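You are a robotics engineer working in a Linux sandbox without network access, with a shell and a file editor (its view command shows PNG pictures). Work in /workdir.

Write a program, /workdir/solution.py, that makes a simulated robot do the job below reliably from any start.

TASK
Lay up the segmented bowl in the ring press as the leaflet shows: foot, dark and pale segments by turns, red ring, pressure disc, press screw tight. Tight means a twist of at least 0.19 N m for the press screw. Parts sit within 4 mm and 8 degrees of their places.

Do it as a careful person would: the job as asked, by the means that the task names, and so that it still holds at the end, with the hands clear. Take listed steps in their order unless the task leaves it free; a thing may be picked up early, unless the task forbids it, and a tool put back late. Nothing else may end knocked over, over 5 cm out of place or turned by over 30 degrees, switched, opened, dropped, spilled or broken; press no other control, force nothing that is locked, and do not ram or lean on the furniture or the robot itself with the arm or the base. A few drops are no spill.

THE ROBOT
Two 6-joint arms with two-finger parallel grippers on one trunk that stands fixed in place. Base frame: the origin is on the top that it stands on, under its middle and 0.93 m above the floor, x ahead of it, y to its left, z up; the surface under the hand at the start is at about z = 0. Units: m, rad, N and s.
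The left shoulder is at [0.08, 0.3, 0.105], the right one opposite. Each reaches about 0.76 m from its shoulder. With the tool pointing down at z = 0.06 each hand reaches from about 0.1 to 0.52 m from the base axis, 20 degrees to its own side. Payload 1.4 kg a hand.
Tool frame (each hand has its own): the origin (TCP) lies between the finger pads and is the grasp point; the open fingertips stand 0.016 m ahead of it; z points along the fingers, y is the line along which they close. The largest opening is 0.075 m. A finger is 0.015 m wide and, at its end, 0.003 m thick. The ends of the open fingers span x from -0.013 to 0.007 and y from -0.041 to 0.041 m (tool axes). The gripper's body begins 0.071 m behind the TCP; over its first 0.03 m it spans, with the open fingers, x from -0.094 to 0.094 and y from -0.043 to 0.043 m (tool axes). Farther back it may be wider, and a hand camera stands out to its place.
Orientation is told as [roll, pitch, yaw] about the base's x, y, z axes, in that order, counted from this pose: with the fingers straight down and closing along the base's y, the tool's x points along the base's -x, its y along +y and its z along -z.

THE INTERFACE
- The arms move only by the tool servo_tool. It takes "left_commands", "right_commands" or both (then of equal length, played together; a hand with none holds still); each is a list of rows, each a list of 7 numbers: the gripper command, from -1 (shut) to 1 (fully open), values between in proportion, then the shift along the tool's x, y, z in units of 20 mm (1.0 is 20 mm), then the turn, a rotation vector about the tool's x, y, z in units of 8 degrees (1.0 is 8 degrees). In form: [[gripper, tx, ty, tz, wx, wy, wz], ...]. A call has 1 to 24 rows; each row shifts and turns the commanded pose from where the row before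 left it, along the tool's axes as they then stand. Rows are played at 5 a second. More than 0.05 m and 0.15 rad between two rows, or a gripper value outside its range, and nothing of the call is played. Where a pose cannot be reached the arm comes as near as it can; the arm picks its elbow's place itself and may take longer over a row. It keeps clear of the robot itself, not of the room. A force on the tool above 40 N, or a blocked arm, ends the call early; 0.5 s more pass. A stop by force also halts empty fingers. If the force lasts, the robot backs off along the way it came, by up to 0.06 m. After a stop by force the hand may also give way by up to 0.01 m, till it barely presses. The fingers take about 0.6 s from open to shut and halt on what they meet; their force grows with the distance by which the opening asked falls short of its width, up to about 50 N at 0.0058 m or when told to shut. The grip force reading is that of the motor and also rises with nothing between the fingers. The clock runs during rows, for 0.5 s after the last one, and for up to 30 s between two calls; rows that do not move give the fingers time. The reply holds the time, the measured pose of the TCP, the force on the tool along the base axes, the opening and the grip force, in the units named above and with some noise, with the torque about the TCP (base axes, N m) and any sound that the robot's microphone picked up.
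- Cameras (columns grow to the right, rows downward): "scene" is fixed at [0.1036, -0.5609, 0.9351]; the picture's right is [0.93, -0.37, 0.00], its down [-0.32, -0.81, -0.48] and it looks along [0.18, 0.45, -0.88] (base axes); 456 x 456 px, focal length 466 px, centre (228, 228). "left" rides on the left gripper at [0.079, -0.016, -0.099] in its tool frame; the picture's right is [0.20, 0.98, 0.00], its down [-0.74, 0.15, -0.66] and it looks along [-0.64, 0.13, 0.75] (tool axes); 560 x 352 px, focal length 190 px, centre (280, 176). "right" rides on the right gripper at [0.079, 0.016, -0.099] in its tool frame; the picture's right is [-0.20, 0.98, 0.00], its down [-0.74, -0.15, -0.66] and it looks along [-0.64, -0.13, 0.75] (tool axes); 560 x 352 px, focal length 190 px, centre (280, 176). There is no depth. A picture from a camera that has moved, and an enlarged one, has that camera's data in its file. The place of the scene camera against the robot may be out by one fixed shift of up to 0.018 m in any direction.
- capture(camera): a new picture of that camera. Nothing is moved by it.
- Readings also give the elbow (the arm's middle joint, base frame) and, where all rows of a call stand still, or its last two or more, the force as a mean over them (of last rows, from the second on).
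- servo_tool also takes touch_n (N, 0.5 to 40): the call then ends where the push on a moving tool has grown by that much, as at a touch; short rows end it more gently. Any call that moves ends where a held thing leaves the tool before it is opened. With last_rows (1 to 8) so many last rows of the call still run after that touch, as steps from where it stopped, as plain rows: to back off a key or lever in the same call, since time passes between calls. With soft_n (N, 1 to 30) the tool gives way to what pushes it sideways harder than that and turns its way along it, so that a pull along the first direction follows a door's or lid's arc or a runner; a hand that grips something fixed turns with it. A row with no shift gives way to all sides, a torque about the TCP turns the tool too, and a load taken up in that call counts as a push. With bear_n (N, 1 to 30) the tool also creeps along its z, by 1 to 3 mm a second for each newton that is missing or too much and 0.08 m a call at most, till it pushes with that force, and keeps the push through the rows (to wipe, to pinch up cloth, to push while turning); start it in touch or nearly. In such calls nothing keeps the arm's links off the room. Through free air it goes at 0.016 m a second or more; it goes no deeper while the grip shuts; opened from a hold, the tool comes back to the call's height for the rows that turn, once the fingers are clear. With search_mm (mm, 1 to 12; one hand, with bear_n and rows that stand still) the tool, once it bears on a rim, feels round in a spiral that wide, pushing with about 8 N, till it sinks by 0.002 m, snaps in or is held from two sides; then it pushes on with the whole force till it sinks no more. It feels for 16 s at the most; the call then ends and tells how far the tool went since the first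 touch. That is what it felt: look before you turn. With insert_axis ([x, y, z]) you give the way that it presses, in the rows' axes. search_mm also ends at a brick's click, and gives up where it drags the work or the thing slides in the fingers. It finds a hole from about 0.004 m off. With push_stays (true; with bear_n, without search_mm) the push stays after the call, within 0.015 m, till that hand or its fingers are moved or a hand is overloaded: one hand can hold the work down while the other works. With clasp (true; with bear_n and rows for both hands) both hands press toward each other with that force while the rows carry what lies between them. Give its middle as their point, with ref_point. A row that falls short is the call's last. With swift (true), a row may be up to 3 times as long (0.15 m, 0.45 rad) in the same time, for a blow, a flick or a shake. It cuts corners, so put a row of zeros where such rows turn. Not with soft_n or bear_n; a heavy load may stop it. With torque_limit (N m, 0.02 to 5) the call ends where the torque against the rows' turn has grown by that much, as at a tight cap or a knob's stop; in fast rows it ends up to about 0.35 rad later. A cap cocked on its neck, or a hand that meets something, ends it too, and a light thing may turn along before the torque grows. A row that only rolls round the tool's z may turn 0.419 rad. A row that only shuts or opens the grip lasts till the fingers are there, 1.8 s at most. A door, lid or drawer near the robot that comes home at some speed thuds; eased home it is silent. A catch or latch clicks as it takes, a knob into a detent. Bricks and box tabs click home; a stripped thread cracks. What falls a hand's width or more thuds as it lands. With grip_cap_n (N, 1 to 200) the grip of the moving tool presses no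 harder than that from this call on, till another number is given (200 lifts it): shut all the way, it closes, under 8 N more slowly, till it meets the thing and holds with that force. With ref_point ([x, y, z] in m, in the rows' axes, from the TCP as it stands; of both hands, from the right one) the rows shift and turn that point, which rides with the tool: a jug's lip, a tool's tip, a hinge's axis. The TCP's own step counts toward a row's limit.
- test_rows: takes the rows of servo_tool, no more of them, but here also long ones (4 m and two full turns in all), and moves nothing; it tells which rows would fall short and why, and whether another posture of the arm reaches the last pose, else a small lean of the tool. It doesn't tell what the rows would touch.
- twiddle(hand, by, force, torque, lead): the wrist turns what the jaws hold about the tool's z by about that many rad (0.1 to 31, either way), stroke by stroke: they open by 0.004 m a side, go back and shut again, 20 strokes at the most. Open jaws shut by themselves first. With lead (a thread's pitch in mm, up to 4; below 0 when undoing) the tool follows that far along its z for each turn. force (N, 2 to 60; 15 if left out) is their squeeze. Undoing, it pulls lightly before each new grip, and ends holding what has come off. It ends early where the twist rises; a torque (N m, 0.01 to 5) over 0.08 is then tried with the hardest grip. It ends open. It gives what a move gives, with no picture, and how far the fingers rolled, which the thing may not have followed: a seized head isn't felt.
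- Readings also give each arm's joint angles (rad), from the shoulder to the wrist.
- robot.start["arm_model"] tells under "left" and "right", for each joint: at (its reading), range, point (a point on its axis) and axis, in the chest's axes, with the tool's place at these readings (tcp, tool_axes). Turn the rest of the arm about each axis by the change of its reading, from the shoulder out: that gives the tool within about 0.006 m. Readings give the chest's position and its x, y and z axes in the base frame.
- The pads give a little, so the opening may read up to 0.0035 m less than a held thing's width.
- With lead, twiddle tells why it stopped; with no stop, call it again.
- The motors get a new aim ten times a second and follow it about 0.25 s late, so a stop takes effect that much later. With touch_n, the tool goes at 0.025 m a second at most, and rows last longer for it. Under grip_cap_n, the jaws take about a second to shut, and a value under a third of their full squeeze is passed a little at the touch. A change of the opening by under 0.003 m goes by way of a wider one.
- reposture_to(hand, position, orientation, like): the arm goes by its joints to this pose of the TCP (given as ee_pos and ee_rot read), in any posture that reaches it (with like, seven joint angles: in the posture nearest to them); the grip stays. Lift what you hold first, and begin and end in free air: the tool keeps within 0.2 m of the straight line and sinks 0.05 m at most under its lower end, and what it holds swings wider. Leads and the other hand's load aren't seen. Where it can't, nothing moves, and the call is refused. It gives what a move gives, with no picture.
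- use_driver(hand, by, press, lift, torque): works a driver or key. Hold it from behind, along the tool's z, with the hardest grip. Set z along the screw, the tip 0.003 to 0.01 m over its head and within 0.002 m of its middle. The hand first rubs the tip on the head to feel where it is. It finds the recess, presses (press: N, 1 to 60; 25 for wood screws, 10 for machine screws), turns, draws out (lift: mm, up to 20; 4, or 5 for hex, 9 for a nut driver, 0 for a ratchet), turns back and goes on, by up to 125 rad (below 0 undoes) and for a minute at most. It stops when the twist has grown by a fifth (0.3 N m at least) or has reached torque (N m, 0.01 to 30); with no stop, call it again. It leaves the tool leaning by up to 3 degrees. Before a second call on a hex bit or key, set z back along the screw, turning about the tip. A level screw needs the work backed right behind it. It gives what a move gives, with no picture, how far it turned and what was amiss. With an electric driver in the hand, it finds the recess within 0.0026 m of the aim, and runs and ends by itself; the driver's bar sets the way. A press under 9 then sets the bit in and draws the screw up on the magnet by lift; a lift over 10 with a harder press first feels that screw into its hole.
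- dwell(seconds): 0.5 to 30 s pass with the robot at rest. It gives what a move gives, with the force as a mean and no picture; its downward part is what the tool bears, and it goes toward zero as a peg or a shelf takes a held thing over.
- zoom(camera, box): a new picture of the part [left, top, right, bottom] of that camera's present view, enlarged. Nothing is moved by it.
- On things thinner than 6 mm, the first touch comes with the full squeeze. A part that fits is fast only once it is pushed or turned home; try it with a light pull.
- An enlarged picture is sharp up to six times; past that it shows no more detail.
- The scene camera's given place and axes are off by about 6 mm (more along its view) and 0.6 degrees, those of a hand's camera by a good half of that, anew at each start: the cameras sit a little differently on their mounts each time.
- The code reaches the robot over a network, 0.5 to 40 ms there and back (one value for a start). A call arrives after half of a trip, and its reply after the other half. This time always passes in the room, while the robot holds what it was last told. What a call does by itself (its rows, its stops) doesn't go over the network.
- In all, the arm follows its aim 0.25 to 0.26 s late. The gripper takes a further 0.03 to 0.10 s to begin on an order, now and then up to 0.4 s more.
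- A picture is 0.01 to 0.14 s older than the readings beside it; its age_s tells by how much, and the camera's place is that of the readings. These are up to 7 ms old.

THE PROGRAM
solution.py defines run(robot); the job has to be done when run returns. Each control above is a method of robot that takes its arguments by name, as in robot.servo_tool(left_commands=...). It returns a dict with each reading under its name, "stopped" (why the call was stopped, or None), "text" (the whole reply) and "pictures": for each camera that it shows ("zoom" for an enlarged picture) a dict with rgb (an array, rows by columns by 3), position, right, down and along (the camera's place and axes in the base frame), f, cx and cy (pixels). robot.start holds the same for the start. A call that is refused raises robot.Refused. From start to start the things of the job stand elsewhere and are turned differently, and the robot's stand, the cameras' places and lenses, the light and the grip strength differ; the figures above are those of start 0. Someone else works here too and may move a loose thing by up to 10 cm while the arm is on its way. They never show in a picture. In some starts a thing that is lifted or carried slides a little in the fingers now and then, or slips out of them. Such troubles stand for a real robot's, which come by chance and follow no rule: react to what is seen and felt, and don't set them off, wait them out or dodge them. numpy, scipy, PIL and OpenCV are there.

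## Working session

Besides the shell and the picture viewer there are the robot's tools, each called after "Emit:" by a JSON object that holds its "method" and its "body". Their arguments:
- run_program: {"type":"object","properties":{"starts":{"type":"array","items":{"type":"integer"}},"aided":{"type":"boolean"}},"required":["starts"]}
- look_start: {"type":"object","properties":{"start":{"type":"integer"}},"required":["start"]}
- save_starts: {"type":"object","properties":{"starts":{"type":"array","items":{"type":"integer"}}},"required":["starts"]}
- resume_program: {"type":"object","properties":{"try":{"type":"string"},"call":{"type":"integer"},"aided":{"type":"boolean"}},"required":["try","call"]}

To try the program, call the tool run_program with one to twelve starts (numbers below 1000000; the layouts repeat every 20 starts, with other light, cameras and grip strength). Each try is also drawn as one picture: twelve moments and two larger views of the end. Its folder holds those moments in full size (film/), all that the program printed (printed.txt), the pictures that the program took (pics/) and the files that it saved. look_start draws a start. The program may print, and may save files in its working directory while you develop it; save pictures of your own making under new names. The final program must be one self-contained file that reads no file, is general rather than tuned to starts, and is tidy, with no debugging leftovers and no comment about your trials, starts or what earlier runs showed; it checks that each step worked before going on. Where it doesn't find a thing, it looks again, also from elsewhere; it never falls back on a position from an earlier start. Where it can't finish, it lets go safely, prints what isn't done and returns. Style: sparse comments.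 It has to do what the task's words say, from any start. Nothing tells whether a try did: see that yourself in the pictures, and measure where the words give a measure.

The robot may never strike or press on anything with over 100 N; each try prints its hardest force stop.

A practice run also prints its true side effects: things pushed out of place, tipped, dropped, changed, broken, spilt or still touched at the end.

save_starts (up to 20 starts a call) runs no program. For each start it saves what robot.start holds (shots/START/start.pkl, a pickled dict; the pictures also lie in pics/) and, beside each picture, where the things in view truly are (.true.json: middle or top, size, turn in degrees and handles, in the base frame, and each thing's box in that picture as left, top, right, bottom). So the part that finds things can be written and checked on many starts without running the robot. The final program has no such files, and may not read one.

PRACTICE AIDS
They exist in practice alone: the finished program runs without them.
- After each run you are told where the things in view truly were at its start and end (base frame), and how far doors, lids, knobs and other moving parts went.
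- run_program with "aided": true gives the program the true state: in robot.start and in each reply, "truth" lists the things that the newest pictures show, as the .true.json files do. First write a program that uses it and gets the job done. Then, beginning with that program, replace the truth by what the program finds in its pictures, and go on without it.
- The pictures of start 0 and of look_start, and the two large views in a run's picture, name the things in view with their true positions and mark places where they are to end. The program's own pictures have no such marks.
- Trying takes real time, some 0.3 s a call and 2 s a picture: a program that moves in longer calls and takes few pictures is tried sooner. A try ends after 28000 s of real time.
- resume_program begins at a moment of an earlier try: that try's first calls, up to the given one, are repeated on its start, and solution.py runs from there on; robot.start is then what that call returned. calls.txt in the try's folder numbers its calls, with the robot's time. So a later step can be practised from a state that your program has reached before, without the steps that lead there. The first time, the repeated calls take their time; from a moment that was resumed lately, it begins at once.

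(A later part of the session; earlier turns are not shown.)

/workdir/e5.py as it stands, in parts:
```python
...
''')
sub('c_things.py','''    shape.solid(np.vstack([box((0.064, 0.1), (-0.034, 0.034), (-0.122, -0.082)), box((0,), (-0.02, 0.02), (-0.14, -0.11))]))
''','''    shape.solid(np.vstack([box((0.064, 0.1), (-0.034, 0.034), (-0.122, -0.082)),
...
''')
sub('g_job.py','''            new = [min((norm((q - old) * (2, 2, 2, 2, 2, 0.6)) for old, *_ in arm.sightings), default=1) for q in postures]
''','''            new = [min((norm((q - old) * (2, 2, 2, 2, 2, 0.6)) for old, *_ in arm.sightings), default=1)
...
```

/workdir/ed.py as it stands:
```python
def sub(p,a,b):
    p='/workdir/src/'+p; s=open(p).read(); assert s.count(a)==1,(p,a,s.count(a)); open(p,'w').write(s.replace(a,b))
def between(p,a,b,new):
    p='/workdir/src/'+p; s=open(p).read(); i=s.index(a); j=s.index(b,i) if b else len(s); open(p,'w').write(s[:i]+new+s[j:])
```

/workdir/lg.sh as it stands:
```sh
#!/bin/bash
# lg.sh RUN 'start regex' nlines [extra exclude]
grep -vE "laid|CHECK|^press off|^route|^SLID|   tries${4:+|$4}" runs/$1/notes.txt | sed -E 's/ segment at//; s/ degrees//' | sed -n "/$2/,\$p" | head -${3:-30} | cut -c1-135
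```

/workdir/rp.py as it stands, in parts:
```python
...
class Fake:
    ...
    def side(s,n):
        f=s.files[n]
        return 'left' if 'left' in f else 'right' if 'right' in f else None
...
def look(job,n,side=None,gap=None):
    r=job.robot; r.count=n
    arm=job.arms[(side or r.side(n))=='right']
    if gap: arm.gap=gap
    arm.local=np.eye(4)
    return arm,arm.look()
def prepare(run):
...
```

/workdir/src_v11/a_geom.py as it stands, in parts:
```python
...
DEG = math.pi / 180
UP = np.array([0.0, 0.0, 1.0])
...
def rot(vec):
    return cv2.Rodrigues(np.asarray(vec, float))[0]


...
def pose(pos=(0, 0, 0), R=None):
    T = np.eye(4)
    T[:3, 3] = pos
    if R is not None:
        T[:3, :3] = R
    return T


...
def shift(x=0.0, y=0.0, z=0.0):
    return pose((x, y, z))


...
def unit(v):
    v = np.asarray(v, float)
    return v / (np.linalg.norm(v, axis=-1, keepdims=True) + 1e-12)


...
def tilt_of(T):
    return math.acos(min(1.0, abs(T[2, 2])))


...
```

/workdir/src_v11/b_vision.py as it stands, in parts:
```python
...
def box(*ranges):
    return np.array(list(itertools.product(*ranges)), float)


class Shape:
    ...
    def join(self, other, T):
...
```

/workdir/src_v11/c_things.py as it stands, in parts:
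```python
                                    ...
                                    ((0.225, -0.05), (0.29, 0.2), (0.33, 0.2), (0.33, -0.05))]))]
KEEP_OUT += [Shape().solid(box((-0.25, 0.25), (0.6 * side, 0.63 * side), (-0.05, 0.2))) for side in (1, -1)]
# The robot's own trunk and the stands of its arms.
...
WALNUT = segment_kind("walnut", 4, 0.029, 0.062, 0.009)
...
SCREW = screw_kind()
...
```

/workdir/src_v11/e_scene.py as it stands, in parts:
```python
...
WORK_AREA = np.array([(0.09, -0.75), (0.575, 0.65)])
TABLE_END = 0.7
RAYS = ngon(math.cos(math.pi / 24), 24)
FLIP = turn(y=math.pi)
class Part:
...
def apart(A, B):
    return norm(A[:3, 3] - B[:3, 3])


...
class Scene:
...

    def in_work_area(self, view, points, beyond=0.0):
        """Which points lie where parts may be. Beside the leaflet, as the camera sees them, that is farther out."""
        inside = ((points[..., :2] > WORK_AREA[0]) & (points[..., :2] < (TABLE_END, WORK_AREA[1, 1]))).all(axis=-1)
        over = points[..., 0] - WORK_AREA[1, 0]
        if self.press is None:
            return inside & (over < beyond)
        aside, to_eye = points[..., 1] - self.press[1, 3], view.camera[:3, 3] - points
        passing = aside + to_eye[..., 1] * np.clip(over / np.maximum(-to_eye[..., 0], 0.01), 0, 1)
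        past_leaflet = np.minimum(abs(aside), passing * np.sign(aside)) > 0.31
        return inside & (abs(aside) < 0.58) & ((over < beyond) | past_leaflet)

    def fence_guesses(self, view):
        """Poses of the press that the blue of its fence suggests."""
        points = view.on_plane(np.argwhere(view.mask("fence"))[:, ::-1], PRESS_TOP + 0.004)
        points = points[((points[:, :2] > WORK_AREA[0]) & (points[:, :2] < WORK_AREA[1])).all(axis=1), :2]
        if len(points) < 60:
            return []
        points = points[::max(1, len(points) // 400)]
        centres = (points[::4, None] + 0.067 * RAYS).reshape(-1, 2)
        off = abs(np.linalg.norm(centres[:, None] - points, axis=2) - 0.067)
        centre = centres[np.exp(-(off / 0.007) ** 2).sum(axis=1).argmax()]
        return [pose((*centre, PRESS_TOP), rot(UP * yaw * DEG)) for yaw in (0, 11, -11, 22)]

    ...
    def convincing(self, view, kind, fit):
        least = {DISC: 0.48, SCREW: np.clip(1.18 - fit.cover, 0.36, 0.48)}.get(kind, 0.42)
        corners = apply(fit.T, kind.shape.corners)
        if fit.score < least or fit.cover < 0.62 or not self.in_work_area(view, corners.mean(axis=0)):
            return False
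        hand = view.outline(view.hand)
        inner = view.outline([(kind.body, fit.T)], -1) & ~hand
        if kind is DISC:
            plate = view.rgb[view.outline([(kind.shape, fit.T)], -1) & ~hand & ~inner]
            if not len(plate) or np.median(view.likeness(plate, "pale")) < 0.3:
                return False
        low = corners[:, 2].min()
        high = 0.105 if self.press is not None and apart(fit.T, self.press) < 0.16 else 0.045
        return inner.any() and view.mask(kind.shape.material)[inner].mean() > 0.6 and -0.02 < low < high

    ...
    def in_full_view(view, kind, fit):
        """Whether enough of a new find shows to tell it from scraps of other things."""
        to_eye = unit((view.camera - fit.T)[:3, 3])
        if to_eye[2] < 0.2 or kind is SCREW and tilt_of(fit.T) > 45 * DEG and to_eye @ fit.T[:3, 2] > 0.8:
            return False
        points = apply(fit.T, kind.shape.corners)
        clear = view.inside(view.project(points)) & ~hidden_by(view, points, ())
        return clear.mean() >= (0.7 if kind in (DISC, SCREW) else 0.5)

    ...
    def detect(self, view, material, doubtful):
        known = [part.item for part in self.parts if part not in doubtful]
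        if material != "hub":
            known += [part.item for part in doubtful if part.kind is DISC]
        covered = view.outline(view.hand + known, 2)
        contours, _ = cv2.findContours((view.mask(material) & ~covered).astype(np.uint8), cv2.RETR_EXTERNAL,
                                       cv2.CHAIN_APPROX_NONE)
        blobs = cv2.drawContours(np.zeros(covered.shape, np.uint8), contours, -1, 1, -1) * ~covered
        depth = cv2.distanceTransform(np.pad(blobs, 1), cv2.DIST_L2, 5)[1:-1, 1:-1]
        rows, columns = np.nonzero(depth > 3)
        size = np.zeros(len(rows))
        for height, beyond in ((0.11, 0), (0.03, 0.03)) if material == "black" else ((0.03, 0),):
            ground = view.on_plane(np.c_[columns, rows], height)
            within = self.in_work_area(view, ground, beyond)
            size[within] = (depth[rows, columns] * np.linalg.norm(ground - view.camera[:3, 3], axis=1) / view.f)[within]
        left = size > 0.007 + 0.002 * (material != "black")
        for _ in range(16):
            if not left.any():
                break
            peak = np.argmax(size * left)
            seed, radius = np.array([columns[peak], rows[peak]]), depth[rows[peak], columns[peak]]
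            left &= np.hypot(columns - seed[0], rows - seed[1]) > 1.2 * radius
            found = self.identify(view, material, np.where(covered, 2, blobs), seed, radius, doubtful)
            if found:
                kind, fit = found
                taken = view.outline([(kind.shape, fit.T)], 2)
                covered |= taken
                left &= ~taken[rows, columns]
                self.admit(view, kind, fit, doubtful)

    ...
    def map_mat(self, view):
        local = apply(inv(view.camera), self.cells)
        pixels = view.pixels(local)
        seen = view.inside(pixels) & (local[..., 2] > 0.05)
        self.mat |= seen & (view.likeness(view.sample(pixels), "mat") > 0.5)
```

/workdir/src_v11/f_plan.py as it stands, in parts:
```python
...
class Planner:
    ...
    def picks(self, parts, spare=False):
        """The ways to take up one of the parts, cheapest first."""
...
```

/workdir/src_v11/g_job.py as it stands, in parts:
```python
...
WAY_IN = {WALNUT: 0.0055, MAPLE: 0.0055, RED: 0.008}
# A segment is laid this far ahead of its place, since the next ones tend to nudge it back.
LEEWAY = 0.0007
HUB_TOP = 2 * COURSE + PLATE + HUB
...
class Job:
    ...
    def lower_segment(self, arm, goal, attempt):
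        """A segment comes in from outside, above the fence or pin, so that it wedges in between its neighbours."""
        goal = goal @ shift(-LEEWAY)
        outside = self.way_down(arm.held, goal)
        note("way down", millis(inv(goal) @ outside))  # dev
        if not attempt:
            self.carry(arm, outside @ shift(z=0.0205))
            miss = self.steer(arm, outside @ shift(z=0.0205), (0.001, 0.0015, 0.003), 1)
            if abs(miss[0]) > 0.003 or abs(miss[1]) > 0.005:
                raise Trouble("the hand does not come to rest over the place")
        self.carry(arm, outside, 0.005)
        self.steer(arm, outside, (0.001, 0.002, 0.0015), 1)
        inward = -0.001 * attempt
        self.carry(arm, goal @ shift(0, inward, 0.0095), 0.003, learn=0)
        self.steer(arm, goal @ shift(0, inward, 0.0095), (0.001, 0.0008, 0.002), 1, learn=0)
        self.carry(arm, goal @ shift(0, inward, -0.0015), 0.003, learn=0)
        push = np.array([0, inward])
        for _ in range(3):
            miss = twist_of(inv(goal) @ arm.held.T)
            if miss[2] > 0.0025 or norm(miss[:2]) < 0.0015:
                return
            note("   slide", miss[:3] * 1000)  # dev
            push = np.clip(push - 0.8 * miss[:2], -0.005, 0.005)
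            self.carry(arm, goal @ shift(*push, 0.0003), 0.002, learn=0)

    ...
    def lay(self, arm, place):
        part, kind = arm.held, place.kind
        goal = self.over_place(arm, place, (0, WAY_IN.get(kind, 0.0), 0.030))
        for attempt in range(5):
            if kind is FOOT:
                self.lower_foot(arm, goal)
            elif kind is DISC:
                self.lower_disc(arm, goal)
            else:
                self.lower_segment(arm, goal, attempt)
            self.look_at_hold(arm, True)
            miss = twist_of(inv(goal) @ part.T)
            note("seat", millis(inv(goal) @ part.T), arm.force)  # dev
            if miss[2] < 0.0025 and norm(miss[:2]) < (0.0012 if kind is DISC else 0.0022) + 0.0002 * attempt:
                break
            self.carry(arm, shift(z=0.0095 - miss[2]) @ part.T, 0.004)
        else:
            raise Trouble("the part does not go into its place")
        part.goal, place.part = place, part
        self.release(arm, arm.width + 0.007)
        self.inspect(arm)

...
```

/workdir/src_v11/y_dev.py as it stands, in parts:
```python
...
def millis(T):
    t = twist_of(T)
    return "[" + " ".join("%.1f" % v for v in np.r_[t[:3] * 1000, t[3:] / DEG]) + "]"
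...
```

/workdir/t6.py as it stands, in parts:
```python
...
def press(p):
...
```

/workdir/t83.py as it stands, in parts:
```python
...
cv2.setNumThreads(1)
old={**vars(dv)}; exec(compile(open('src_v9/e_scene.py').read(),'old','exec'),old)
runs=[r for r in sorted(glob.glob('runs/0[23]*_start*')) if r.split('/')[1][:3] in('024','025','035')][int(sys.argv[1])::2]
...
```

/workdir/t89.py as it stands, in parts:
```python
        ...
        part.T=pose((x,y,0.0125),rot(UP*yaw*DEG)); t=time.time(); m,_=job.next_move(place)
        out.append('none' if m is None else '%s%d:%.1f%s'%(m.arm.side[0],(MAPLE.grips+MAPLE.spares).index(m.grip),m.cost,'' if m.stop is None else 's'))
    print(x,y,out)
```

View /workdir/v/a.png

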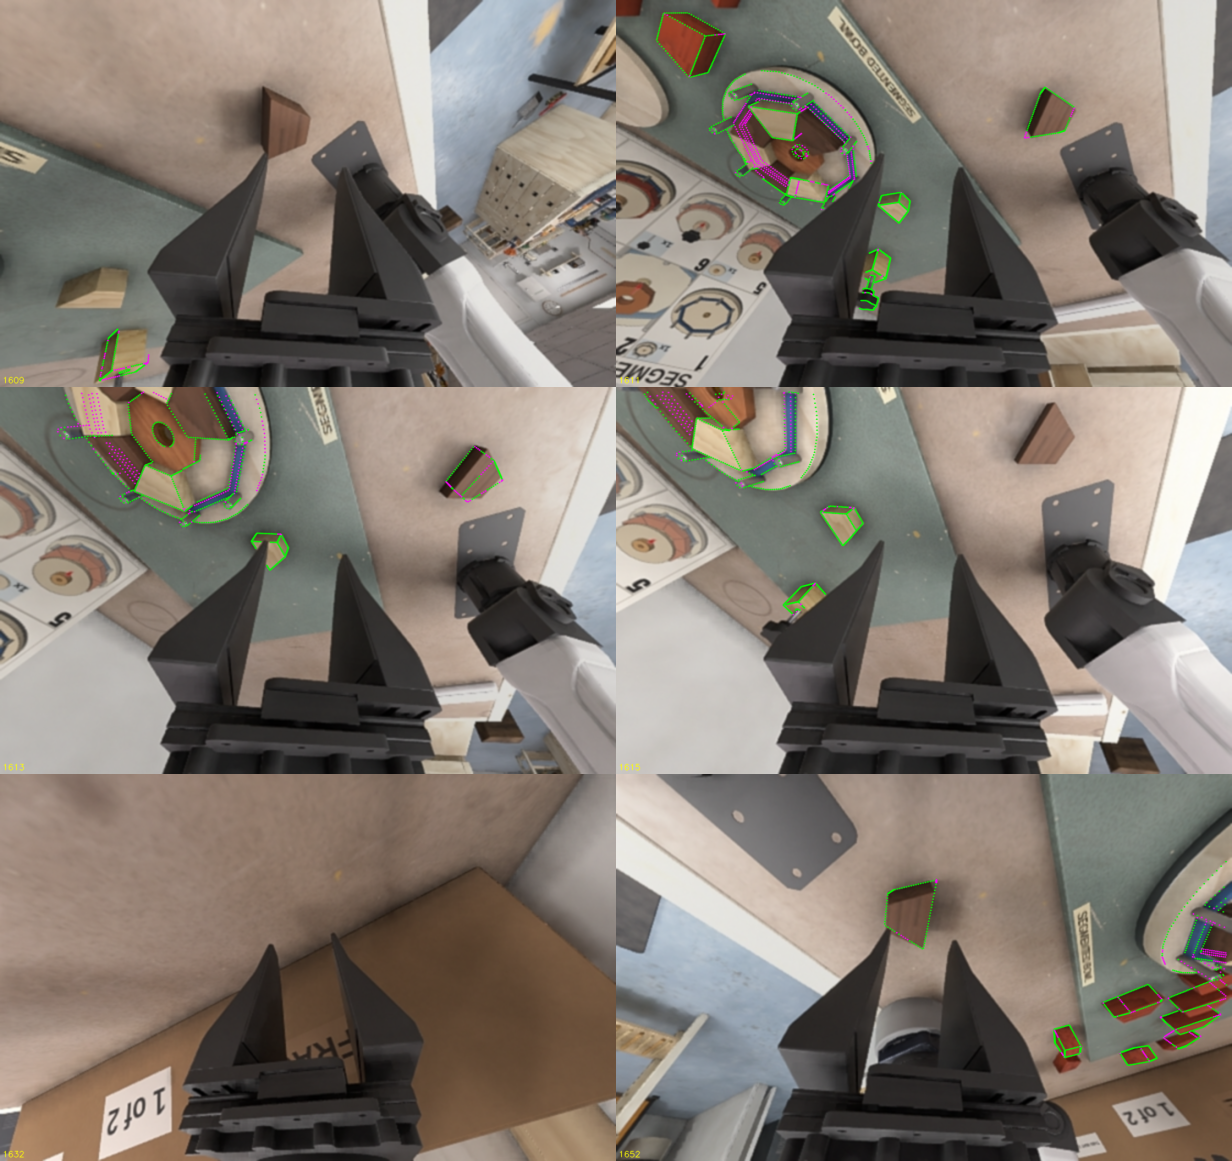

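```bash
cd /workdir; python - <<'E'
from ed import *
between('e_scene.py','    def in_work_area(','    def fence_guesses(','''    def in_work_area(self, view, points, material, beyond=0.0):
        """Which points lie on the free table: not, as the camera sees them, in the leaflet or the black stands."""
        nearest = WORK_AREA[0, 0] if material == "black" else TABLE[0]
        inside = (points[..., 0] > nearest) & (points[..., 0] < TABLE[1])
        over = points[..., 0] - WORK_AREA[1, 0]
        if self.press is None:
            return inside & (over < beyond)
        aside, to_eye = points[..., 1] - self.press[1, 3], view.camera[:3, 3] - points
        passing = aside + to_eye[..., 1] * np.clip(over / np.maximum(-to_eye[..., 0], 0.01), 0, 1)
        past_leaflet = np.minimum(abs(aside), passing * np.sign(aside)) > 0.31
        return inside & (abs(aside) < 0.58) & ((over < beyond) | past_leaflet)

''')
sub('e_scene.py','TABLE_END = 0.7\n','TABLE = (0.02, 0.7)\n')
sub('e_scene.py','''        if fit.score < least or fit.cover < 0.62 or not self.in_work_area(view, corners.mean(axis=0)):
''','''        if fit.score < least or fit.cover < 0.62 or not self.in_work_area(view, corners.mean(0), kind.shape.material):
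''')
sub('e_scene.py','self.in_work_area(view, ground, beyond)','self.in_work_area(view, ground, material, beyond)')
sub('c_things.py','box((-0.25, 0.25), (0.6 * side','box((-0.25, 0.4), (0.6 * side')
E
grep -n "def between" -A8 ed.py; sed -n 70,90p src/e_scene.py
cat > t95.py <<'E'
import sys
from rp import *
cv2.setNumThreads(1)
for run in sys.argv[2:]:
    job,ns=prepare(run); r=job.robot; sc=job.scene; tot=0
    for n in [n for n in ns if r.side(n)][int(sys.argv[1])::2]:
        arm,v=look(job,n,r.side(n),0.046); sc.parts=[]; tot+=1
        for pl in job.places[:17]:
            p=Part(pl.kind,sc.press@pl.T); p.goal=pl; sc.parts.append(p)
        for m in("red", "walnut", "foot", "hub", "maple"): sc.detect(v,m,{})
        new=[(p.kind.name,millis(p.T),round(p.score,2),'d%.2f'%apart(p.T,v.camera)) for p in sc.parts if p.T[0,3]>0.56 or p.T[0,3]<0.12]
        if new: print(run,n,new,flush=True)
    print(run,tot)
E
timeout 500 python t95.py 0 040_start295 > /tmp/a0 2>&1 & timeout 500 python t95.py 1 040_start295 > /tmp/a1 2>&1; wait; cat /tmp/a0 /tmp/a1 | cut -c14-170 | sort -n
```

```text
4:def between(p,a,b,new):
5-    p='/workdir/src/'+p; s=open(p).read(); i=s.index(a); j=s.index(b,i) if b else len(s); open(p,'w').write(s[:i]+new+s[j:])

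    def of_kind(self, kind):
        return [part for part in self.parts if part.kind is kind]

    def in_work_area(self, view, points, material, beyond=0.0):
        """Which points lie on the free table: not, as the camera sees them, in the leaflet or the black stands."""
        nearest = WORK_AREA[0, 0] if material == "black" else TABLE[0]
        inside = (points[..., 0] > nearest) & (points[..., 0] < TABLE[1])
        over = points[..., 0] - WORK_AREA[1, 0]
        if self.press is None:
            return inside & (over < beyond)
        aside, to_eye = points[..., 1] - self.press[1, 3], view.camera[:3, 3] - points
        passing = aside + to_eye[..., 1] * np.clip(over / np.maximum(-to_eye[..., 0], 0.01), 0, 1)
        past_leaflet = np.minimum(abs(aside), passing * np.sign(aside)) > 0.31
        return inside & (abs(aside) < 0.58) & ((over < beyond) | past_leaflet)

    def fence_guesses(self, view):
        """Poses of the press that the blue of its fence suggests."""
        points = view.on_plane(np.argwhere(view.mask("fence"))[:, ::-1], PRESS_TOP + 0.004)
        points = points[((points[:, :2] > WORK_AREA[0]) & (points[:, :2] < WORK_AREA[1])).all(axis=1), :2]
        if len(points) < 60:
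55
55
90 [('walnut', '[89.1 137.2 16.3 -5.8 6.1 -132.3]', 0.7, 'd0.16')]
118 [('walnut', '[90.6 141.5 13.0 0.7 0.3 -133.5]', 0.87, 'd0.29')]
179 [('walnut', '[96.0 132.9 17.8 -14.2 41.8 -128.0]', 0.63, 'd0.42')]
193 [('walnut', '[95.4 134.1 23.9 -14.1 -37.1 88.2]', 0.74, 'd0.20')]
233 [('walnut', '[92.2 147.2 12.7 1.0 -1.0 -133.7]', 0.79, 'd0.17')]
662 [('walnut', '[89.2 140.3 12.2 1.2 -1.5 -133.0]', 0.85, 'd0.29')]
664 [('walnut', '[90.0 141.7 13.1 1.9 -1.3 -132.5]', 0.85, 'd0.30')]
666 [('walnut', '[91.2 140.9 20.8 -42.9 19.1 -125.3]', 0.58, 'd0.29')]
670 [('walnut', '[87.7 137.9 12.4 5.4 -0.1 -132.8]', 0.75, 'd0.16')]
672 [('walnut', '[89.8 140.7 13.1 -0.6 0.1 -133.3]', 0.86, 'd0.29')]
674 [('walnut', '[90.1 141.6 13.1 2.1 -1.4 -132.5]', 0.86, 'd0.30')]
676 [('walnut', '[89.5 141.7 12.7 0.7 0.7 -133.4]', 0.85, 'd0.32')]
743 [('walnut', '[92.4 143.2 13.7 1.4 -3.3 -135.0]', 0.8, 'd0.18')]
746 [('walnut', '[89.3 141.5 13.1 2.1 -1.4 -132.7]', 0.85, 'd0.30')]
748 [('walnut', '[88.7 140.6 12.8 -1.0 0.5 -133.7]', 0.85, 'd0.29')]
750 [('walnut', '[101.0 146.4 28.7 -40.8 12.6 -133.2]', 0.56, 'd0.30')]
837 [('walnut', '[92.5 144.2 13.2 1.5 -1.6 -134.5]', 0.82, 'd0.17')]
840 [('walnut', '[89.6 141.8 13.4 2.2 -1.6 -132.9]', 0.83, 'd0.30')]
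842 [('walnut', '[88.8 140.4 12.0 1.0 -1.5 -133.0]', 0.86, 'd0.29')]
844 [('walnut', '[90.1 141.4 12.0 2.3 -1.1 -133.9]', 0.71, 'd0.33')]
1051 [('walnut', '[89.6 139.1 15.1 -8.6 -2.9 -133.6]', 0.81, 'd0.16')]
1053 [('walnut', '[89.7 140.7 12.5 -1.0 0.4 -133.4]', 0.85, 'd0.29')]
1055 [('walnut', '[90.0 141.2 12.9 2.1 -1.5 -132.4]', 0.85, 'd0.30')]
1057 [('walnut', '[90.6 143.5 14.7 3.8 -2.6 -131.7]', 0.83, 'd0.32')]
1097 [('walnut', '[89.1 142.6 20.8 -20.5 -1.3 -133.3]', 0.67, 'd0.16')]
1099 [('walnut', '[90.0 140.6 12.2 1.2 -1.7 -132.9]', 0.86, 'd0.29')]
1101 [('walnut', '[90.2 141.4 13.6 2.0 -1.4 -132.5]', 0.84, 'd0.30')]
1103 [('walnut', '[90.6 143.2 14.8 4.0 -2.8 -131.5]', 0.82, 'd0.32')]
1140 [('walnut', '[99.4 151.5 25.1 -83.3 65.3 112.8]', 0.53, 'd0.14')]
1142 [('walnut', '[90.0 140.9 12.9 0.9 -1.7 -132.7]', 0.85, 'd0.29')]
1144 [('walnut', '[89.6 141.3 13.1 1.8 -1.2 -132.4]', 0.85, 'd0.30')]
1146 [('walnut', '[89.6 141.7 13.0 0.7 0.7 -133.5]', 0.84, 'd0.32')]
1182 [('walnut', '[90.2 140.8 12.3 -0.4 0.1 -133.3]', 0.85, 'd0.29')]
1184 [('walnut', '[90.2 141.5 13.2 2.2 -1.5 -132.4]', 0.84, 'd0.30')]
1186 [('walnut', '[89.8 142.1 13.1 1.0 0.6 -133.3]', 0.85, 'd0.32')]
1220 [('walnut', '[87.7 138.0 11.9 0.6 0.1 -133.4]', 0.84, 'd0.16')]
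1222 [('walnut', '[89.6 140.8 12.7 -0.5 0.1 -133.3]', 0.86, 'd0.28')]
1224 [('walnut', '[90.0 141.6 13.3 1.9 -1.4 -132.4]', 0.85, 'd0.30')]
1226 [('walnut', '[89.3 141.8 12.9 0.8 0.6 -133.4]', 0.85, 'd0.32')]
1262 [('walnut', '[89.8 141.0 12.7 -0.7 0.2 -133.2]', 0.85, 'd0.28')]
1264 [('walnut', '[90.1 141.4 13.4 2.0 -1.5 -132.4]', 0.85, 'd0.30')]
1266 [('walnut', '[90.5 143.3 14.8 3.9 -2.5 -131.6]', 0.82, 'd0.32')]
1304 [('walnut', '[90.6 140.6 14.7 -9.0 -7.7 -132.3]', 0.73, 'd0.17')]
1306 [('walnut', '[89.7 140.5 13.0 2.7 -2.2 -132.3]', 0.85, 'd0.29')]
1308 [('walnut', '[90.5 141.4 13.2 1.9 -1.3 -132.5]', 0.85, 'd0.30')]
1310 [('walnut', '[90.5 143.3 15.0 4.0 -2.7 -131.5]', 0.82, 'd0.32')]
1351 [('walnut', '[88.2 139.0 12.5 0.6 -0.5 -133.7]', 0.73, 'd0.17')]
1353 [('walnut', '[87.7 139.6 12.9 2.9 1.7 -134.1]', 0.87, 'd0.30')]
1355 [('walnut', '[87.8 140.2 12.0 0.2 -0.0 -133.8]', 0.84, 'd0.27')]
1357 [('walnut', '[87.4 141.0 11.2 -0.1 0.3 -133.9]', 0.89, 'd0.31')]
1385 [('walnut', '[86.5 140.1 13.6 8.6 4.0 -135.9]', 0.81, 'd0.18')]
1415 [('walnut', '[92.1 146.5 11.7 0.9 -0.6 -134.2]', 0.76, 'd0.18')]
1418 [('walnut', '[89.4 141.5 13.1 2.0 -1.4 -132.8]', 0.86, 'd0.30')]
1420 [('walnut', '[89.0 140.5 12.4 1.0 -1.6 -133.0]', 0.85, 'd0.29')]
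1422 [('walnut', '[101.3 143.1 34.4 -40.9 13.9 -131.0]', 0.65, 'd0.28')]
1463 [('walnut', '[87.2 141.1 15.4 0.6 -12.1 -134.5]', 0.69, 'd0.16')]
1465 [('walnut', '[89.6 140.5 12.4 1.2 -1.8 -132.8]', 0.86, 'd0.29')]
1467 [('walnut', '[90.2 141.4 13.6 2.0 -1.6 -132.3]', 0.85, 'd0.30')]
1469 [('walnut', '[89.7 142.2 12.8 0.8 0.6 -133.3]', 0.86, 'd0.32'), ('walnut', '[569.8 -570.5 24.8 12.3 -0.1 -39.8]', 0.54, 'd0.98')]
1508 [('walnut', '[88.0 139.8 11.9 2.3 -1.2 -132.8]', 0.83, 'd0.18')]
1575 [('walnut', '[87.5 139.0 13.3 0.4 -1.3 -133.6]', 0.72, 'd0.17')]
1577 [('walnut', '[84.6 142.0 9.1 -18.8 9.3 -130.9]', 0.72, 'd0.28')]
1579 [('walnut', '[90.1 136.4 22.4 -73.7 76.2 105.1]', 0.56, 'd0.27')]
1581 [('walnut', '[87.2 140.9 11.2 -0.3 0.3 -133.8]', 0.89, 'd0.31')]
1609 [('walnut', '[86.3 140.6 13.0 0.0 0.4 -133.8]', 0.81, 'd0.18')]
1611 [('walnut', '[88.3 139.8 12.4 -1.6 -0.3 -132.7]', 0.88, 'd0.30')]
1613 [('walnut', '[87.6 141.1 11.0 -0.1 0.5 -133.6]', 0.89, 'd0.31')]
1615 [('walnut', '[87.6 140.8 11.4 0.7 0.4 -133.8]', 0.88, 'd0.27')]
1652 [('walnut', '[88.4 138.3 12.3 1.8 -1.6 -132.7]', 0.81, 'd0.18')]
1723 [('walnut', '[88.5 139.0 13.1 0.2 0.3 -133.7]', 0.81, 'd0.18')]
1725 [('walnut', '[88.0 140.6 11.9 0.4 0.3 -133.7]', 0.87, 'd0.27')]
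1727 [('walnut', '[87.7 139.6 12.8 2.4 1.5 -134.0]', 0.87, 'd0.30')]
1729 [('walnut', '[94.7 133.4 29.3 -18.0 34.2 -128.4]', 0.63, 'd0.29')]
1765 [('walnut', '[87.0 138.1 14.1 3.2 2.4 -133.8]', 0.83, 'd0.18')]
1767 [('walnut', '[88.1 140.7 11.4 0.5 0.6 -133.8]', 0.86, 'd0.27')]
1769 [('walnut', '[90.7 137.1 21.4 -23.3 26.1 -127.2]', 0.6, 'd0.30')]
1771 [('walnut', '[87.6 139.6 12.8 -1.7 -0.2 -132.9]', 0.88, 'd0.30')]
1834 [('walnut', '[86.6 139.3 12.1 5.7 1.2 -133.3]', 0.65, 'd0.18')]
1836 [('walnut', '[89.8 140.1 12.0 1.2 -1.6 -132.7]', 0.85, 'd0.29')]
1838 [('walnut', '[90.5 141.6 13.1 2.0 -1.3 -132.4]', 0.85, 'd0.30')]
1840 [('walnut', '[89.7 141.4 17.3 -56.9 12.7 -124.3]', 0.56, 'd0.30')]
```

```bash
cd /workdir; python - <<'E'
from ed import *
sub('e_scene.py','''        to_eye = unit((view.camera - fit.T)[:3, 3])
        if to_eye[2] < 0.2 or kind is SCREW and tilt_of(fit.T) > 45 * DEG and to_eye @ fit.T[:3, 2] > 0.8:
            return False
''','''        to_eye = unit((view.camera - fit.T)[:3, 3])
        end_on = kind is SCREW and tilt_of(fit.T) > 45 * DEG and to_eye @ fit.T[:3, 2] > 0.8
        if end_on or to_eye[2] < 0.2 or view.f / apart(fit.T, view.camera) < 280:
            return False
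''')
sub('g_job.py','''# A segment is laid this far ahead of its place, since the next ones tend to nudge it back.
''','''# The first half of a ring is laid this far ahead of its places, since the rest tend to nudge it back.
''')
sub('g_job.py','''        goal = goal @ shift(-LEEWAY)
        outside''','''        outside''')
sub('g_job.py','''                self.lower_segment(arm, goal, attempt)
''','''                laid = sum(other.layer == place.layer and other.part is not None for other in self.places)
                self.lower_segment(arm, goal @ shift(-LEEWAY * (laid < 4)), attempt)
''')
E
cat > t96.py <<'E'
import sys
from rp import *
job,ns=prepare('040_start295'); r=job.robot; sc=job.scene
for n in ns[:8]:
    if r.side(n): arm,v=look(job,n,r.side(n),0.075); sc.map_mat(v)
for x,y,yaw in((.089,.141,-133.5),(.089,.141,-45),(.089,.141,0),(.07,.16,100),(.07,-.17,22),(.06,0.1,30),(.05,-.5,20),(.09,0.0,0),(.11,-.25,30)):
    p=Part(WALNUT,pose((x,y,.0125),rot(UP*yaw*DEG))); sc.parts=[p]
    ms=job.planner.picks([p],spare=True); G=WALNUT.grips+WALNUT.spares
    print(x,y,yaw,len(ms),' '.join('%s%d:%.1f'%(m.arm.side[0],G.index(m.grip),m.cost) for m in ms[:9]),'| r:',sum(m.arm.side=='right' for m in ms))
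E
python t96.py
```

```text
0.089 0.141 -133.5 154 l5:0.5 l149:0.6 l6:0.6 l4:0.6 r15:0.9 l152:0.9 l146:0.9 r16:0.9 r173:1.0 | r: 57
0.089 0.141 -45 151 l5:0.5 l149:0.6 l6:0.6 l4:0.6 l146:0.9 l152:0.9 r15:0.9 r16:1.0 r173:1.0 | r: 57
0.089 0.141 0 169 l5:0.5 l15:0.5 l149:0.6 l173:0.6 l4:0.6 l14:0.6 l6:0.6 l16:0.8 l170:0.9 | r: 72
0.07 0.16 100 144 l15:0.6 l173:0.7 l14:0.8 l16:0.8 r6:1.0 l170:1.0 l176:1.1 r5:1.1 r149:1.1 | r: 46
0.07 -0.17 22 106 r5:0.7 r149:0.8 r4:0.9 r6:0.9 r14:0.9 r15:1.1 r152:1.1 r146:1.2 r170:1.2 | r: 98
0.06 0.1 30 167 l15:0.4 l173:0.5 l16:0.5 l14:0.5 r5:0.6 r149:0.7 r6:0.7 l176:0.8 l170:0.8 | r: 71
0.05 -0.5 20 90 r15:0.4 r173:0.5 r16:0.5 r14:0.5 r4:0.6 r5:0.7 r176:0.8 r170:0.8 r149:0.8 | r: 90
0.09 0.0 0 194 l5:0.4 r5:0.4 l15:0.4 r15:0.4 l149:0.5 r149:0.5 r173:0.5 l173:0.5 l6:0.5 | r: 95
0.11 -0.25 30 72 r221:4.3 r245:4.3 r242:4.4 r218:4.5 r239:5.3 r5:5.3 r215:5.3 r4:5.4 r6:5.5 | r: 72
```

```bash
cd /workdir; python - <<'E'
from ed import *
sub('c_things.py','box((-0.25, 0.4), (0.6 * side','box((-0.4, 0.4), (0.6 * side')
E
python build.py; diff -r src src_v11 | grep -c '^[<>]'
```

```text
2449 lines
24
```

Emit:
{"method": "run_program", "body": {"starts": [295,315,317,303]}}

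```text
start 295: the program ran to its end; ended at 1018 s after 1303 calls; force stops 0; side effects: none; picture: runs/041_start295/film.png
truly, at the start (base frame, m): eight-sided bowl foot middle [0.41, 0.147, 0.018], turned -90.0 degrees; walnut bowl segment middle [0.167, 0.143, 0.013], turned -133.0 degrees; maple bowl segment middle [0.285, 0.221, 0.025], turned 95.0 degrees; walnut bowl segment middle [0.196, 0.337, 0.021], turned 146.0 degrees; maple bowl segment middle [0.335, 0.145, 0.025], turned -90.0 degrees; walnut bowl segment middle [0.335, 0.23, 0.025], turned -90.0 degrees; maple bowl segment middle [0.365, 0.306, 0.025], turned 14.0 degrees; walnut bowl segment middle [0.405, 0.236, 0.025], turned -90.0 degrees; maple bowl segment middle [0.384, 0.383, 0.013], turned -2.0 degrees; red bowl segment middle [0.265, -0.152, 0.025], turned 0.0 degrees; red bowl segment middle [0.176, -0.222, 0.016], turned 83.0 degrees; red bowl segment middle [0.167, -0.321, 0.013], turned 66.0 degrees; red bowl segment middle [0.291, -0.391, 0.023], turned -102.0 degrees; red bowl segment middle [0.358, -0.152, 0.025], turned 0.0 degrees; red bowl segment middle [0.358, -0.217, 0.025], turned 0.0 degrees; red bowl segment middle [0.358, -0.282, 0.025], turned 0.0 degrees
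truly, at the end (base frame, m): red bowl segment middle [0.306, -0.033, 0.079], turned 113.0 degrees; red bowl segment middle [0.305, 0.011, 0.079], turned 68.0 degrees; red bowl segment middle [0.381, 0.044, 0.079], turned -23.0 degrees; red bowl segment middle [0.382, -0.063, 0.079], turned -158.0 degrees; red bowl segment middle [0.413, 0.013, 0.079], turned -68.0 degrees; red bowl segment middle [0.414, -0.031, 0.079], turned -113.0 degrees; red bowl segment middle [0.337, -0.064, 0.079], turned 158.0 degrees; red bowl segment middle [0.337, 0.042, 0.079], turned 23.0 degrees; pressure disc middle [0.359, -0.01, 0.102], turned -67.0 degrees; press screw middle [0.36, -0.01, 0.093], turned -24.0 degrees; ring press middle [0.36, -0.01, 0.043], turned -90.0 degrees; spare bar lamp middle [0.177, 0.717, 0.011], turned -172.0 degrees; long cardboard box middle [0.39, -0.73, 0.1], turned -178.0 degrees; bowl parts board middle [0.39, -0.01, 0.031], turned -90.0 degrees
maple segment at 225 degrees: the part lies otherwise than thought
walnut segment at 90 degrees: the hand met something
walnut segment at 90 degrees: the hand met something
red segment at 67.5 degrees: the part is not where it was
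The bowl is laid up and the press screw is tight.

start 315: the program ran to its end; ended at 912 s after 1227 calls; force stops 0; side effects: none; picture: runs/041_start315/film.png
truly, at the start (base frame, m): eight-sided bowl foot middle [0.41, 0.147, 0.018], turned -90.0 degrees; walnut bowl segment middle [0.167, 0.143, 0.013], turned -133.0 degrees; maple bowl segment middle [0.285, 0.221, 0.025], turned 95.0 degrees; walnut bowl segment middle [0.196, 0.337, 0.021], turned 146.0 degrees; maple bowl segment middle [0.335, 0.145, 0.025], turned -90.0 degrees; walnut bowl segment middle [0.335, 0.23, 0.025], turned -90.0 degrees; maple bowl segment middle [0.365, 0.306, 0.025], turned 14.0 degrees; walnut bowl segment middle [0.405, 0.236, 0.025], turned -90.0 degrees; maple bowl segment middle [0.384, 0.383, 0.013], turned -2.0 degrees; red bowl segment middle [0.265, -0.152, 0.025], turned 0.0 degrees; red bowl segment middle [0.176, -0.222, 0.016], turned 83.0 degrees; red bowl segment middle [0.167, -0.321, 0.013], turned 66.0 degrees; red bowl segment middle [0.291, -0.391, 0.023], turned -102.0 degrees; red bowl segment middle [0.358, -0.152, 0.025], turned 0.0 degrees; red bowl segment middle [0.358, -0.217, 0.025], turned 0.0 degrees; red bowl segment middle [0.358, -0.282, 0.025], turned 0.0 degrees
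truly, at the end (base frame, m): red bowl segment middle [0.306, -0.033, 0.079], turned 113.0 degrees; red bowl segment middle [0.306, 0.011, 0.079], turned 68.0 degrees; red bowl segment middle [0.337, 0.042, 0.079], turned 23.0 degrees; red bowl segment middle [0.414, -0.032, 0.079], turned -113.0 degrees; red bowl segment middle [0.382, 0.044, 0.079], turned -25.0 degrees; red bowl segment middle [0.381, -0.065, 0.079], turned -157.0 degrees; red bowl segment middle [0.337, -0.064, 0.079], turned 158.0 degrees; red bowl segment middle [0.413, 0.014, 0.079], turned -70.0 degrees; pressure disc middle [0.36, -0.01, 0.102], turned -66.0 degrees; press screw middle [0.36, -0.01, 0.093], turned -12.0 degrees; ring press middle [0.36, -0.01, 0.043], turned -90.0 degrees; spare bar lamp middle [0.177, 0.717, 0.011], turned -172.0 degrees; long cardboard box middle [0.39, -0.73, 0.1], turned -178.0 degrees; bowl parts board middle [0.39, -0.01, 0.031], turned -90.0 degrees
walnut segment at 90 degrees: the hand met something
walnut segment at 90 degrees: the hand met something
The bowl is laid up and the press screw is tight.

start 317: the program ran to its end; ended at 941 s after 952 calls; force stops 0; side effects: none; picture: runs/041_start317/film.png
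truly, at the start (base frame, m): eight-sided bowl foot middle [0.407, 0.045, 0.018], turned -174.0 degrees; walnut bowl segment middle [0.215, 0.045, 0.025], turned -90.0 degrees; maple bowl segment middle [0.19, 0.129, 0.025], turned 159.0 degrees; walnut bowl segment middle [0.167, 0.246, 0.025], turned -5.0 degrees; maple bowl segment middle [0.317, 0.032, 0.025], turned -120.0 degrees; walnut bowl segment middle [0.285, 0.13, 0.025], turned -90.0 degrees; maple bowl segment middle [0.313, 0.315, 0.013], turned -26.0 degrees; walnut bowl segment middle [0.355, 0.136, 0.025], turned -90.0 degrees; maple bowl segment middle [0.424, 0.247, 0.025], turned -77.0 degrees; red bowl segment middle [0.193, -0.312, 0.025], turned -2.0 degrees; red bowl segment middle [0.215, -0.382, 0.025], turned 0.0 degrees; red bowl segment middle [0.141, -0.502, 0.018], turned 20.0 degrees; red bowl segment middle [0.333, -0.249, 0.025], turned 103.0 degrees; red bowl segment middle [0.308, -0.317, 0.025], turned 0.0 degrees; red bowl segment middle [0.308, -0.382, 0.025], turned 0.0 degrees; red bowl segment middle [0.317, -0.529, 0.013], turned -17.0 degrees
truly, at the end (base frame, m): walnut bowl segment middle [0.31, -0.156, 0.054], turned -180.0 degrees; red bowl segment middle [0.285, -0.058, 0.079], turned 22.0 degrees; red bowl segment middle [0.365, -0.088, 0.079], turned -67.0 degrees; red bowl segment middle [0.255, -0.09, 0.079], turned 67.0 degrees; red bowl segment middle [0.289, -0.165, 0.079], turned 158.0 degrees; red bowl segment middle [0.333, -0.164, 0.079], turned -157.0 degrees; red bowl segment middle [0.364, -0.133, 0.079], turned -112.0 degrees; pressure disc middle [0.311, -0.111, 0.102], turned -39.0 degrees; press screw middle [0.31, -0.11, 0.093], turned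 -33.0 degrees; ring press middle [0.31, -0.11, 0.043], turned -90.0 degrees; bowl parts board middle [0.34, -0.11, 0.031], turned -90.0 degrees; spare bar lamp middle [0.127, 0.617, 0.011], turned -172.0 degrees; narrow chest top drawer middle [0.113, 0.595, -0.139], slid to 0.0 (shut 0.0, open 0.42)
truly, parts that move: narrow chest top drawer slides from 0 (shut) to 420 (open) mm: 0 at the start, 0 to 0 on the way, 0 at the end
red segment at 247.5 degrees: the part is not where it was
red segment at 292.5 degrees: the part is not where it was
red segment at 22.5 degrees: the part is not where it was
red segment at 112.5 degrees: the part lies otherwise than thought
red segment at 157.5 degrees: the part is not where it was
The bowl is laid up and the press screw is tight.

start 303: the program ran to its end; ended at 1074 s after 1366 calls; force stops 0; side effects: none; picture: runs/041_start303/film.png
truly, at the start (base frame, m): eight-sided bowl foot middle [0.41, 0.047, 0.018], turned -90.0 degrees; walnut bowl segment middle [0.211, 0.028, 0.025], turned -62.0 degrees; maple bowl segment middle [0.171, 0.137, 0.013], turned -75.0 degrees; walnut bowl segment middle [0.199, 0.22, 0.02], turned -82.0 degrees; maple bowl segment middle [0.335, 0.045, 0.025], turned -90.0 degrees; walnut bowl segment middle [0.339, 0.111, 0.025], turned 172.0 degrees; maple bowl segment middle [0.333, 0.263, 0.025], turned -161.0 degrees; walnut bowl segment middle [0.405, 0.136, 0.025], turned -90.0 degrees; maple bowl segment middle [0.405, 0.22, 0.025], turned -90.0 degrees; red bowl segment middle [0.265, -0.317, 0.025], turned 0.0 degrees; red bowl segment middle [0.28, -0.418, 0.025], turned -55.0 degrees; red bowl segment middle [0.169, -0.449, 0.013], turned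 82.0 degrees; red bowl segment middle [0.358, -0.252, 0.025], turned 0.0 degrees; red bowl segment middle [0.358, -0.317, 0.025], turned 0.0 degrees; red bowl segment middle [0.358, -0.382, 0.025], turned 0.0 degrees; red bowl segment middle [0.32, -0.505, 0.019], turned -31.0 degrees
truly, at the end (base frame, m): walnut bowl segment middle [0.36, -0.156, 0.054], turned -180.0 degrees; maple bowl segment middle [0.328, -0.142, 0.054], turned 135.0 degrees; red bowl segment middle [0.306, -0.132, 0.079], turned 113.0 degrees; red bowl segment middle [0.336, -0.164, 0.079], turned 158.0 degrees; red bowl segment middle [0.382, -0.165, 0.079], turned -157.0 degrees; red bowl segment middle [0.414, -0.132, 0.079], turned -115.0 degrees; red bowl segment middle [0.337, -0.058, 0.079], turned 23.0 degrees; pressure disc middle [0.36, -0.11, 0.102], turned -58.0 degrees; press screw middle [0.36, -0.11, 0.093], turned 118.0 degrees; ring press middle [0.36, -0.11, 0.043], turned -90.0 degrees; spare bar lamp middle [0.177, 0.617, 0.011], turned -172.0 degrees; bowl parts board middle [0.39, -0.11, 0.031], turned -90.0 degrees; narrow chest top drawer middle [0.163, 0.595, -0.139], slid to 0.0 (shut 0.0, open 0.42)
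truly, parts that move: narrow chest top drawer slides from 0 (shut) to 420 (open) mm: 0 at the start, 0 to 0 on the way, 0 at the end
walnut segment at 0 degrees: something is in the way
walnut segment at 90 degrees: the part lies otherwise than thought
red segment at 157.5 degrees: the hand met something
The bowl is laid up and the press screw is tight.
```

```bash
cd /workdir; for s in 295 315 303; do echo == $s; grep -E "^MOVE|TROUBLE|^stopped|blocked|TIGHT|LOOSENED|SEARCH|NO MOVE" runs/041_start$s/notes.txt | sed -E 's/ segment at//; s/ degrees//' | grep -vE "^MOVE .*(red|disc|screw|foot)|torque grew" | cut -c1-150; done; ./lg.sh 041_start303 'MOVE .*walnut 0' 30 | head -34
```

```text
== 295
MOVE 137 98 walnut 180 left [166.0 140.4 11.4 0.1 -2.0 -133.5] 15 0.947 False
MOVE 163 127 maple 225 left [375.5 377.0 17.0 -4.6 28.0 161.2] 15 1.25 False
TROUBLE 129 the part lies otherwise than thought
MOVE 166 129 maple 225 left [286.8 217.5 20.7 4.1 -6.3 95.0] 16 1.68 False
MOVE 188 154 walnut 270 left [406.1 228.1 22.8 0.1 -0.5 -91.8] 16 1.82 False
MOVE 218 184 maple 315 right [333.9 138.9 23.0 -0.7 -0.3 -92.2] 17 3.23 False
MOVE 245 213 walnut 0 left [338.9 226.2 25.2 1.0 0.4 -91.2] 6 1.57 False
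MOVE 272 241 maple 45 left [370.4 302.2 25.8 0.9 -0.1 13.5] 5 1.12 False
MOVE 297 348 walnut 90 left [200.6 337.9 20.5 -22.8 -6.9 144.8] 15 1.88 [273.4 164.1 24.2 0.0 0.0 60.0]
stopped left out of reach (row 5 (row 5: the arm would meet the robot's body; short by 0.003 m and 0.0 rad))
blocked [-2.9 3.2 0.3 0.1 -0.2 -0.1] (0.2 -0.3 0.9)
TROUBLE 352 the hand met something
MOVE 308 448 walnut 90 left [199.4 335.6 21.1 -23.2 -6.9 145.4] 173 4.06 [273.4 164.1 24.2 0.0 0.0 60.0]
stopped left out of reach (row 5 (row 5: the arm would meet the robot's body; short by 0.005 m and 0.0 rad))
blocked [-1.3 4.4 -0.6 -0.1 -0.0 0.2] (1.3 -1.4 0.2)
TROUBLE 452 the hand met something
MOVE 316 546 walnut 90 left [199.3 335.1 20.7 -23.5 -7.1 145.4] 175 7.95 [273.4 164.1 24.2 0.0 0.0 60.0]
MOVE 338 568 walnut 90 left [273.3 164.9 24.2 1.6 -0.5 59.6] 5 4.86 False
MOVE 363 593 maple 135 left [389.2 380.1 16.2 -19.2 1.7 -2.1] 5 3.05 False
TROUBLE 792 the part is not where it was
LOOSENED red 157.5 0.893
== 315
MOVE 105 84 walnut 180 left [165.0 141.7 12.6 3.7 -1.4 -132.5] 15 1.02 False
MOVE 132 110 maple 225 left [287.3 217.1 24.1 -0.4 -0.8 93.9] 15 1.39 False
MOVE 153 136 walnut 270 left [335.8 224.6 23.4 -0.1 -0.7 -91.0] 16 1.8 False
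MOVE 185 173 maple 315 right [333.7 139.5 24.3 0.6 0.5 -90.4] 17 3.19 False
MOVE 215 204 walnut 0 left [408.4 232.2 25.4 -0.3 0.0 -91.8] 6 2.08 False
MOVE 242 231 maple 45 left [369.4 303.2 26.1 0.9 0.0 13.2] 5 1.11 False
MOVE 268 344 walnut 90 left [200.6 336.1 22.2 -22.8 -6.7 143.7] 15 1.88 [273.4 164.1 24.2 0.0 0.0 60.0]
stopped left out of reach (row 5 (row 5: the arm would meet the robot's body; short by 0.006 m and 0.0 rad))
blocked [-5.0 2.5 -1.5 0.2 -0.0 0.3] (0.9 -1.2 -1.1)
TROUBLE 348 the hand met something
MOVE 276 440 walnut 90 left [199.4 335.6 21.6 -23.8 -7.1 145.5] 173 4.07 [273.4 164.1 24.2 0.0 0.0 60.0]
stopped left out of reach (row 5 (row 5: the arm would meet the robot's body; short by 0.005 m and 0.0 rad))
blocked [-2.1 2.5 -0.8 -0.5 -0.1 -0.3] (0.7 -0.3 1.2)
TROUBLE 444 the hand met something
MOVE 284 539 walnut 90 left [199.1 335.6 21.7 -23.0 -5.9 145.0] 175 7.97 [273.4 164.1 24.2 0.0 0.0 60.0]
MOVE 305 560 walnut 90 left [272.2 165.7 24.7 1.5 -0.5 59.7] 5 4.86 False
MOVE 332 586 maple 135 left [380.8 367.7 22.6 -20.4 10.5 45.6] 5 0.94 False
== 303
MOVE 132 107 walnut 180 left [330.4 113.8 22.0 1.1 -1.3 172.8] 16 1.74 False
MOVE 156 134 maple 225 right [328.4 42.2 23.2 0.3 -1.0 -90.2] 15 1.09 False
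MOVE 185 162 walnut 270 right [199.9 29.2 23.9 0.3 -0.6 -61.6] 15 0.688 False
MOVE 214 195 maple 315 right [160.0 136.7 13.1 0.2 0.5 -74.5] 15 1.22 False
MOVE 240 226 walnut 0 left [395.1 139.0 23.3 0.3 -0.1 -89.6] 8 4.33 False
TROUBLE 242 something is in the way
MOVE 273 256 walnut 0 right [405.7 5.0 24.1 -0.9 -1.0 -30.8] 14 2.65 False
MOVE 298 284 maple 45 left [394.5 219.2 25.0 -0.1 0.4 -89.9] 7 2.53 False
MOVE 324 367 walnut 90 left [198.0 214.1 24.1 -1.4 -37.4 7.0] 4 2.03 [255.9 26.6 24.2 0.0 0.0 30.0]
TROUBLE 371 the part lies otherwise than thought
MOVE 329 440 walnut 90 left [190.3 221.7 21.6 25.3 -28.1 -79.3] 245 4.74 [253.4 35.9 24.2 0.0 0.0 120.0]
MOVE 355 462 walnut 90 right [251.1 36.8 24.5 -1.4 -0.9 119.9] 5 2.93 False
MOVE 387 490 maple 135 left [321.9 263.6 25.9 0.1 -1.0 -160.9] 17 4.54 False
stopped right out of reach (row 5 (row 5: the arm would meet the robot's body; short by 0.009 m and 0.0 rad))
blocked [-3.7 -7.1 -2.3 0.2 -0.0 0.3] (-1 -0.1 -1)
TROUBLE 884 the hand met something
LOOSENED red 22.5 0.819
MOVE 240 226 walnut 0 left [395.1 139.0 23.3 0.3 -0.1 -89.6] 8 4.33 False
near 232 0.864 0.991 [-0.3 0.3 -0.1 -0.3 -0.1 -0.2]
near 235 0.85 0.991 [-1.2 0.9 -0.1 -0.0 -0.0 0.2]
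grasp off [-1.4 -0.2 0.6 0.3 0.2 0.2]
hold 238 0.796 0.979 [-1.5 0.1 0.5 0.1 -0.2 0.2] gap 0.032
in hand [-1.5 0.1 0.5 0.1 -0.2 0.2]
hold 241 0.826 0.979 [-0.8 -0.1 0.5 0.2 1.3 0.5] gap 0.032
press 241 (0.591 0.864 286)
way down [-0.4 5.5 9.5 0.0 0.0 0.0]
hold 243 0.814 0.979 [-0.2 -0.0 0.1 0.1 -0.1 -0.0] gap 0.032
press 243 (0.577 0.841 283)
steer [4.3 1.5 7.1 1.2 -0.8 -0.2]
TROUBLE 242 something is in the way
hold 246 0.844 1 [-0.1 -0.0 -0.0 -0.3 -0.0 -0.0] gap 0.032
set down [1.3 -0.6 0.2 -0.4 -0.3 -0.2]
press 256 (0.634 0.851 765)
MOVE 273 256 walnut 0 right [405.7 5.0 24.1 -0.9 -1.0 -30.8] 14 2.65 False
gone 259 walnut [190.2 219.8 21.9 27.5 -29.0 -80.0]
near 261 0.697 0.948 [-1.3 -0.0 -0.5 -0.0 -0.3 0.1]
near 264 0.593 0.948 [1.4 -0.2 0.7 0.9 -0.5 -0.6]
grasp off [1.2 -0.8 -0.2 0.2 0.2 -0.0]
hold 270 0.658 0.964 [-0.2 0.3 -0.6 -0.1 1.3 0.1] gap 0.0319
in hand [-0.2 0.3 -0.6 -0.1 1.3 0.1]
hold 272 0.782 0.918 [-0.3 0.1 -0.4 0.2 -0.8 -0.0] gap 0.0319
press 272 (0.587 0.795 512)
way down [-0.4 5.5 9.5 0.0 0.0 0.0]
hold 274 0.757 0.894 [0.1 0.0 0.1 0.2 -0.2 -0.0] gap 0.0319
press 274 (0.606 0.858 478)
steer [0.1 0.7 -0.3 0.1 -0.1 -0.1]
hold 276 0.729 0.925 [0.1 0.0 -0.2 0.1 2.3 0.4] gap 0.0319
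```

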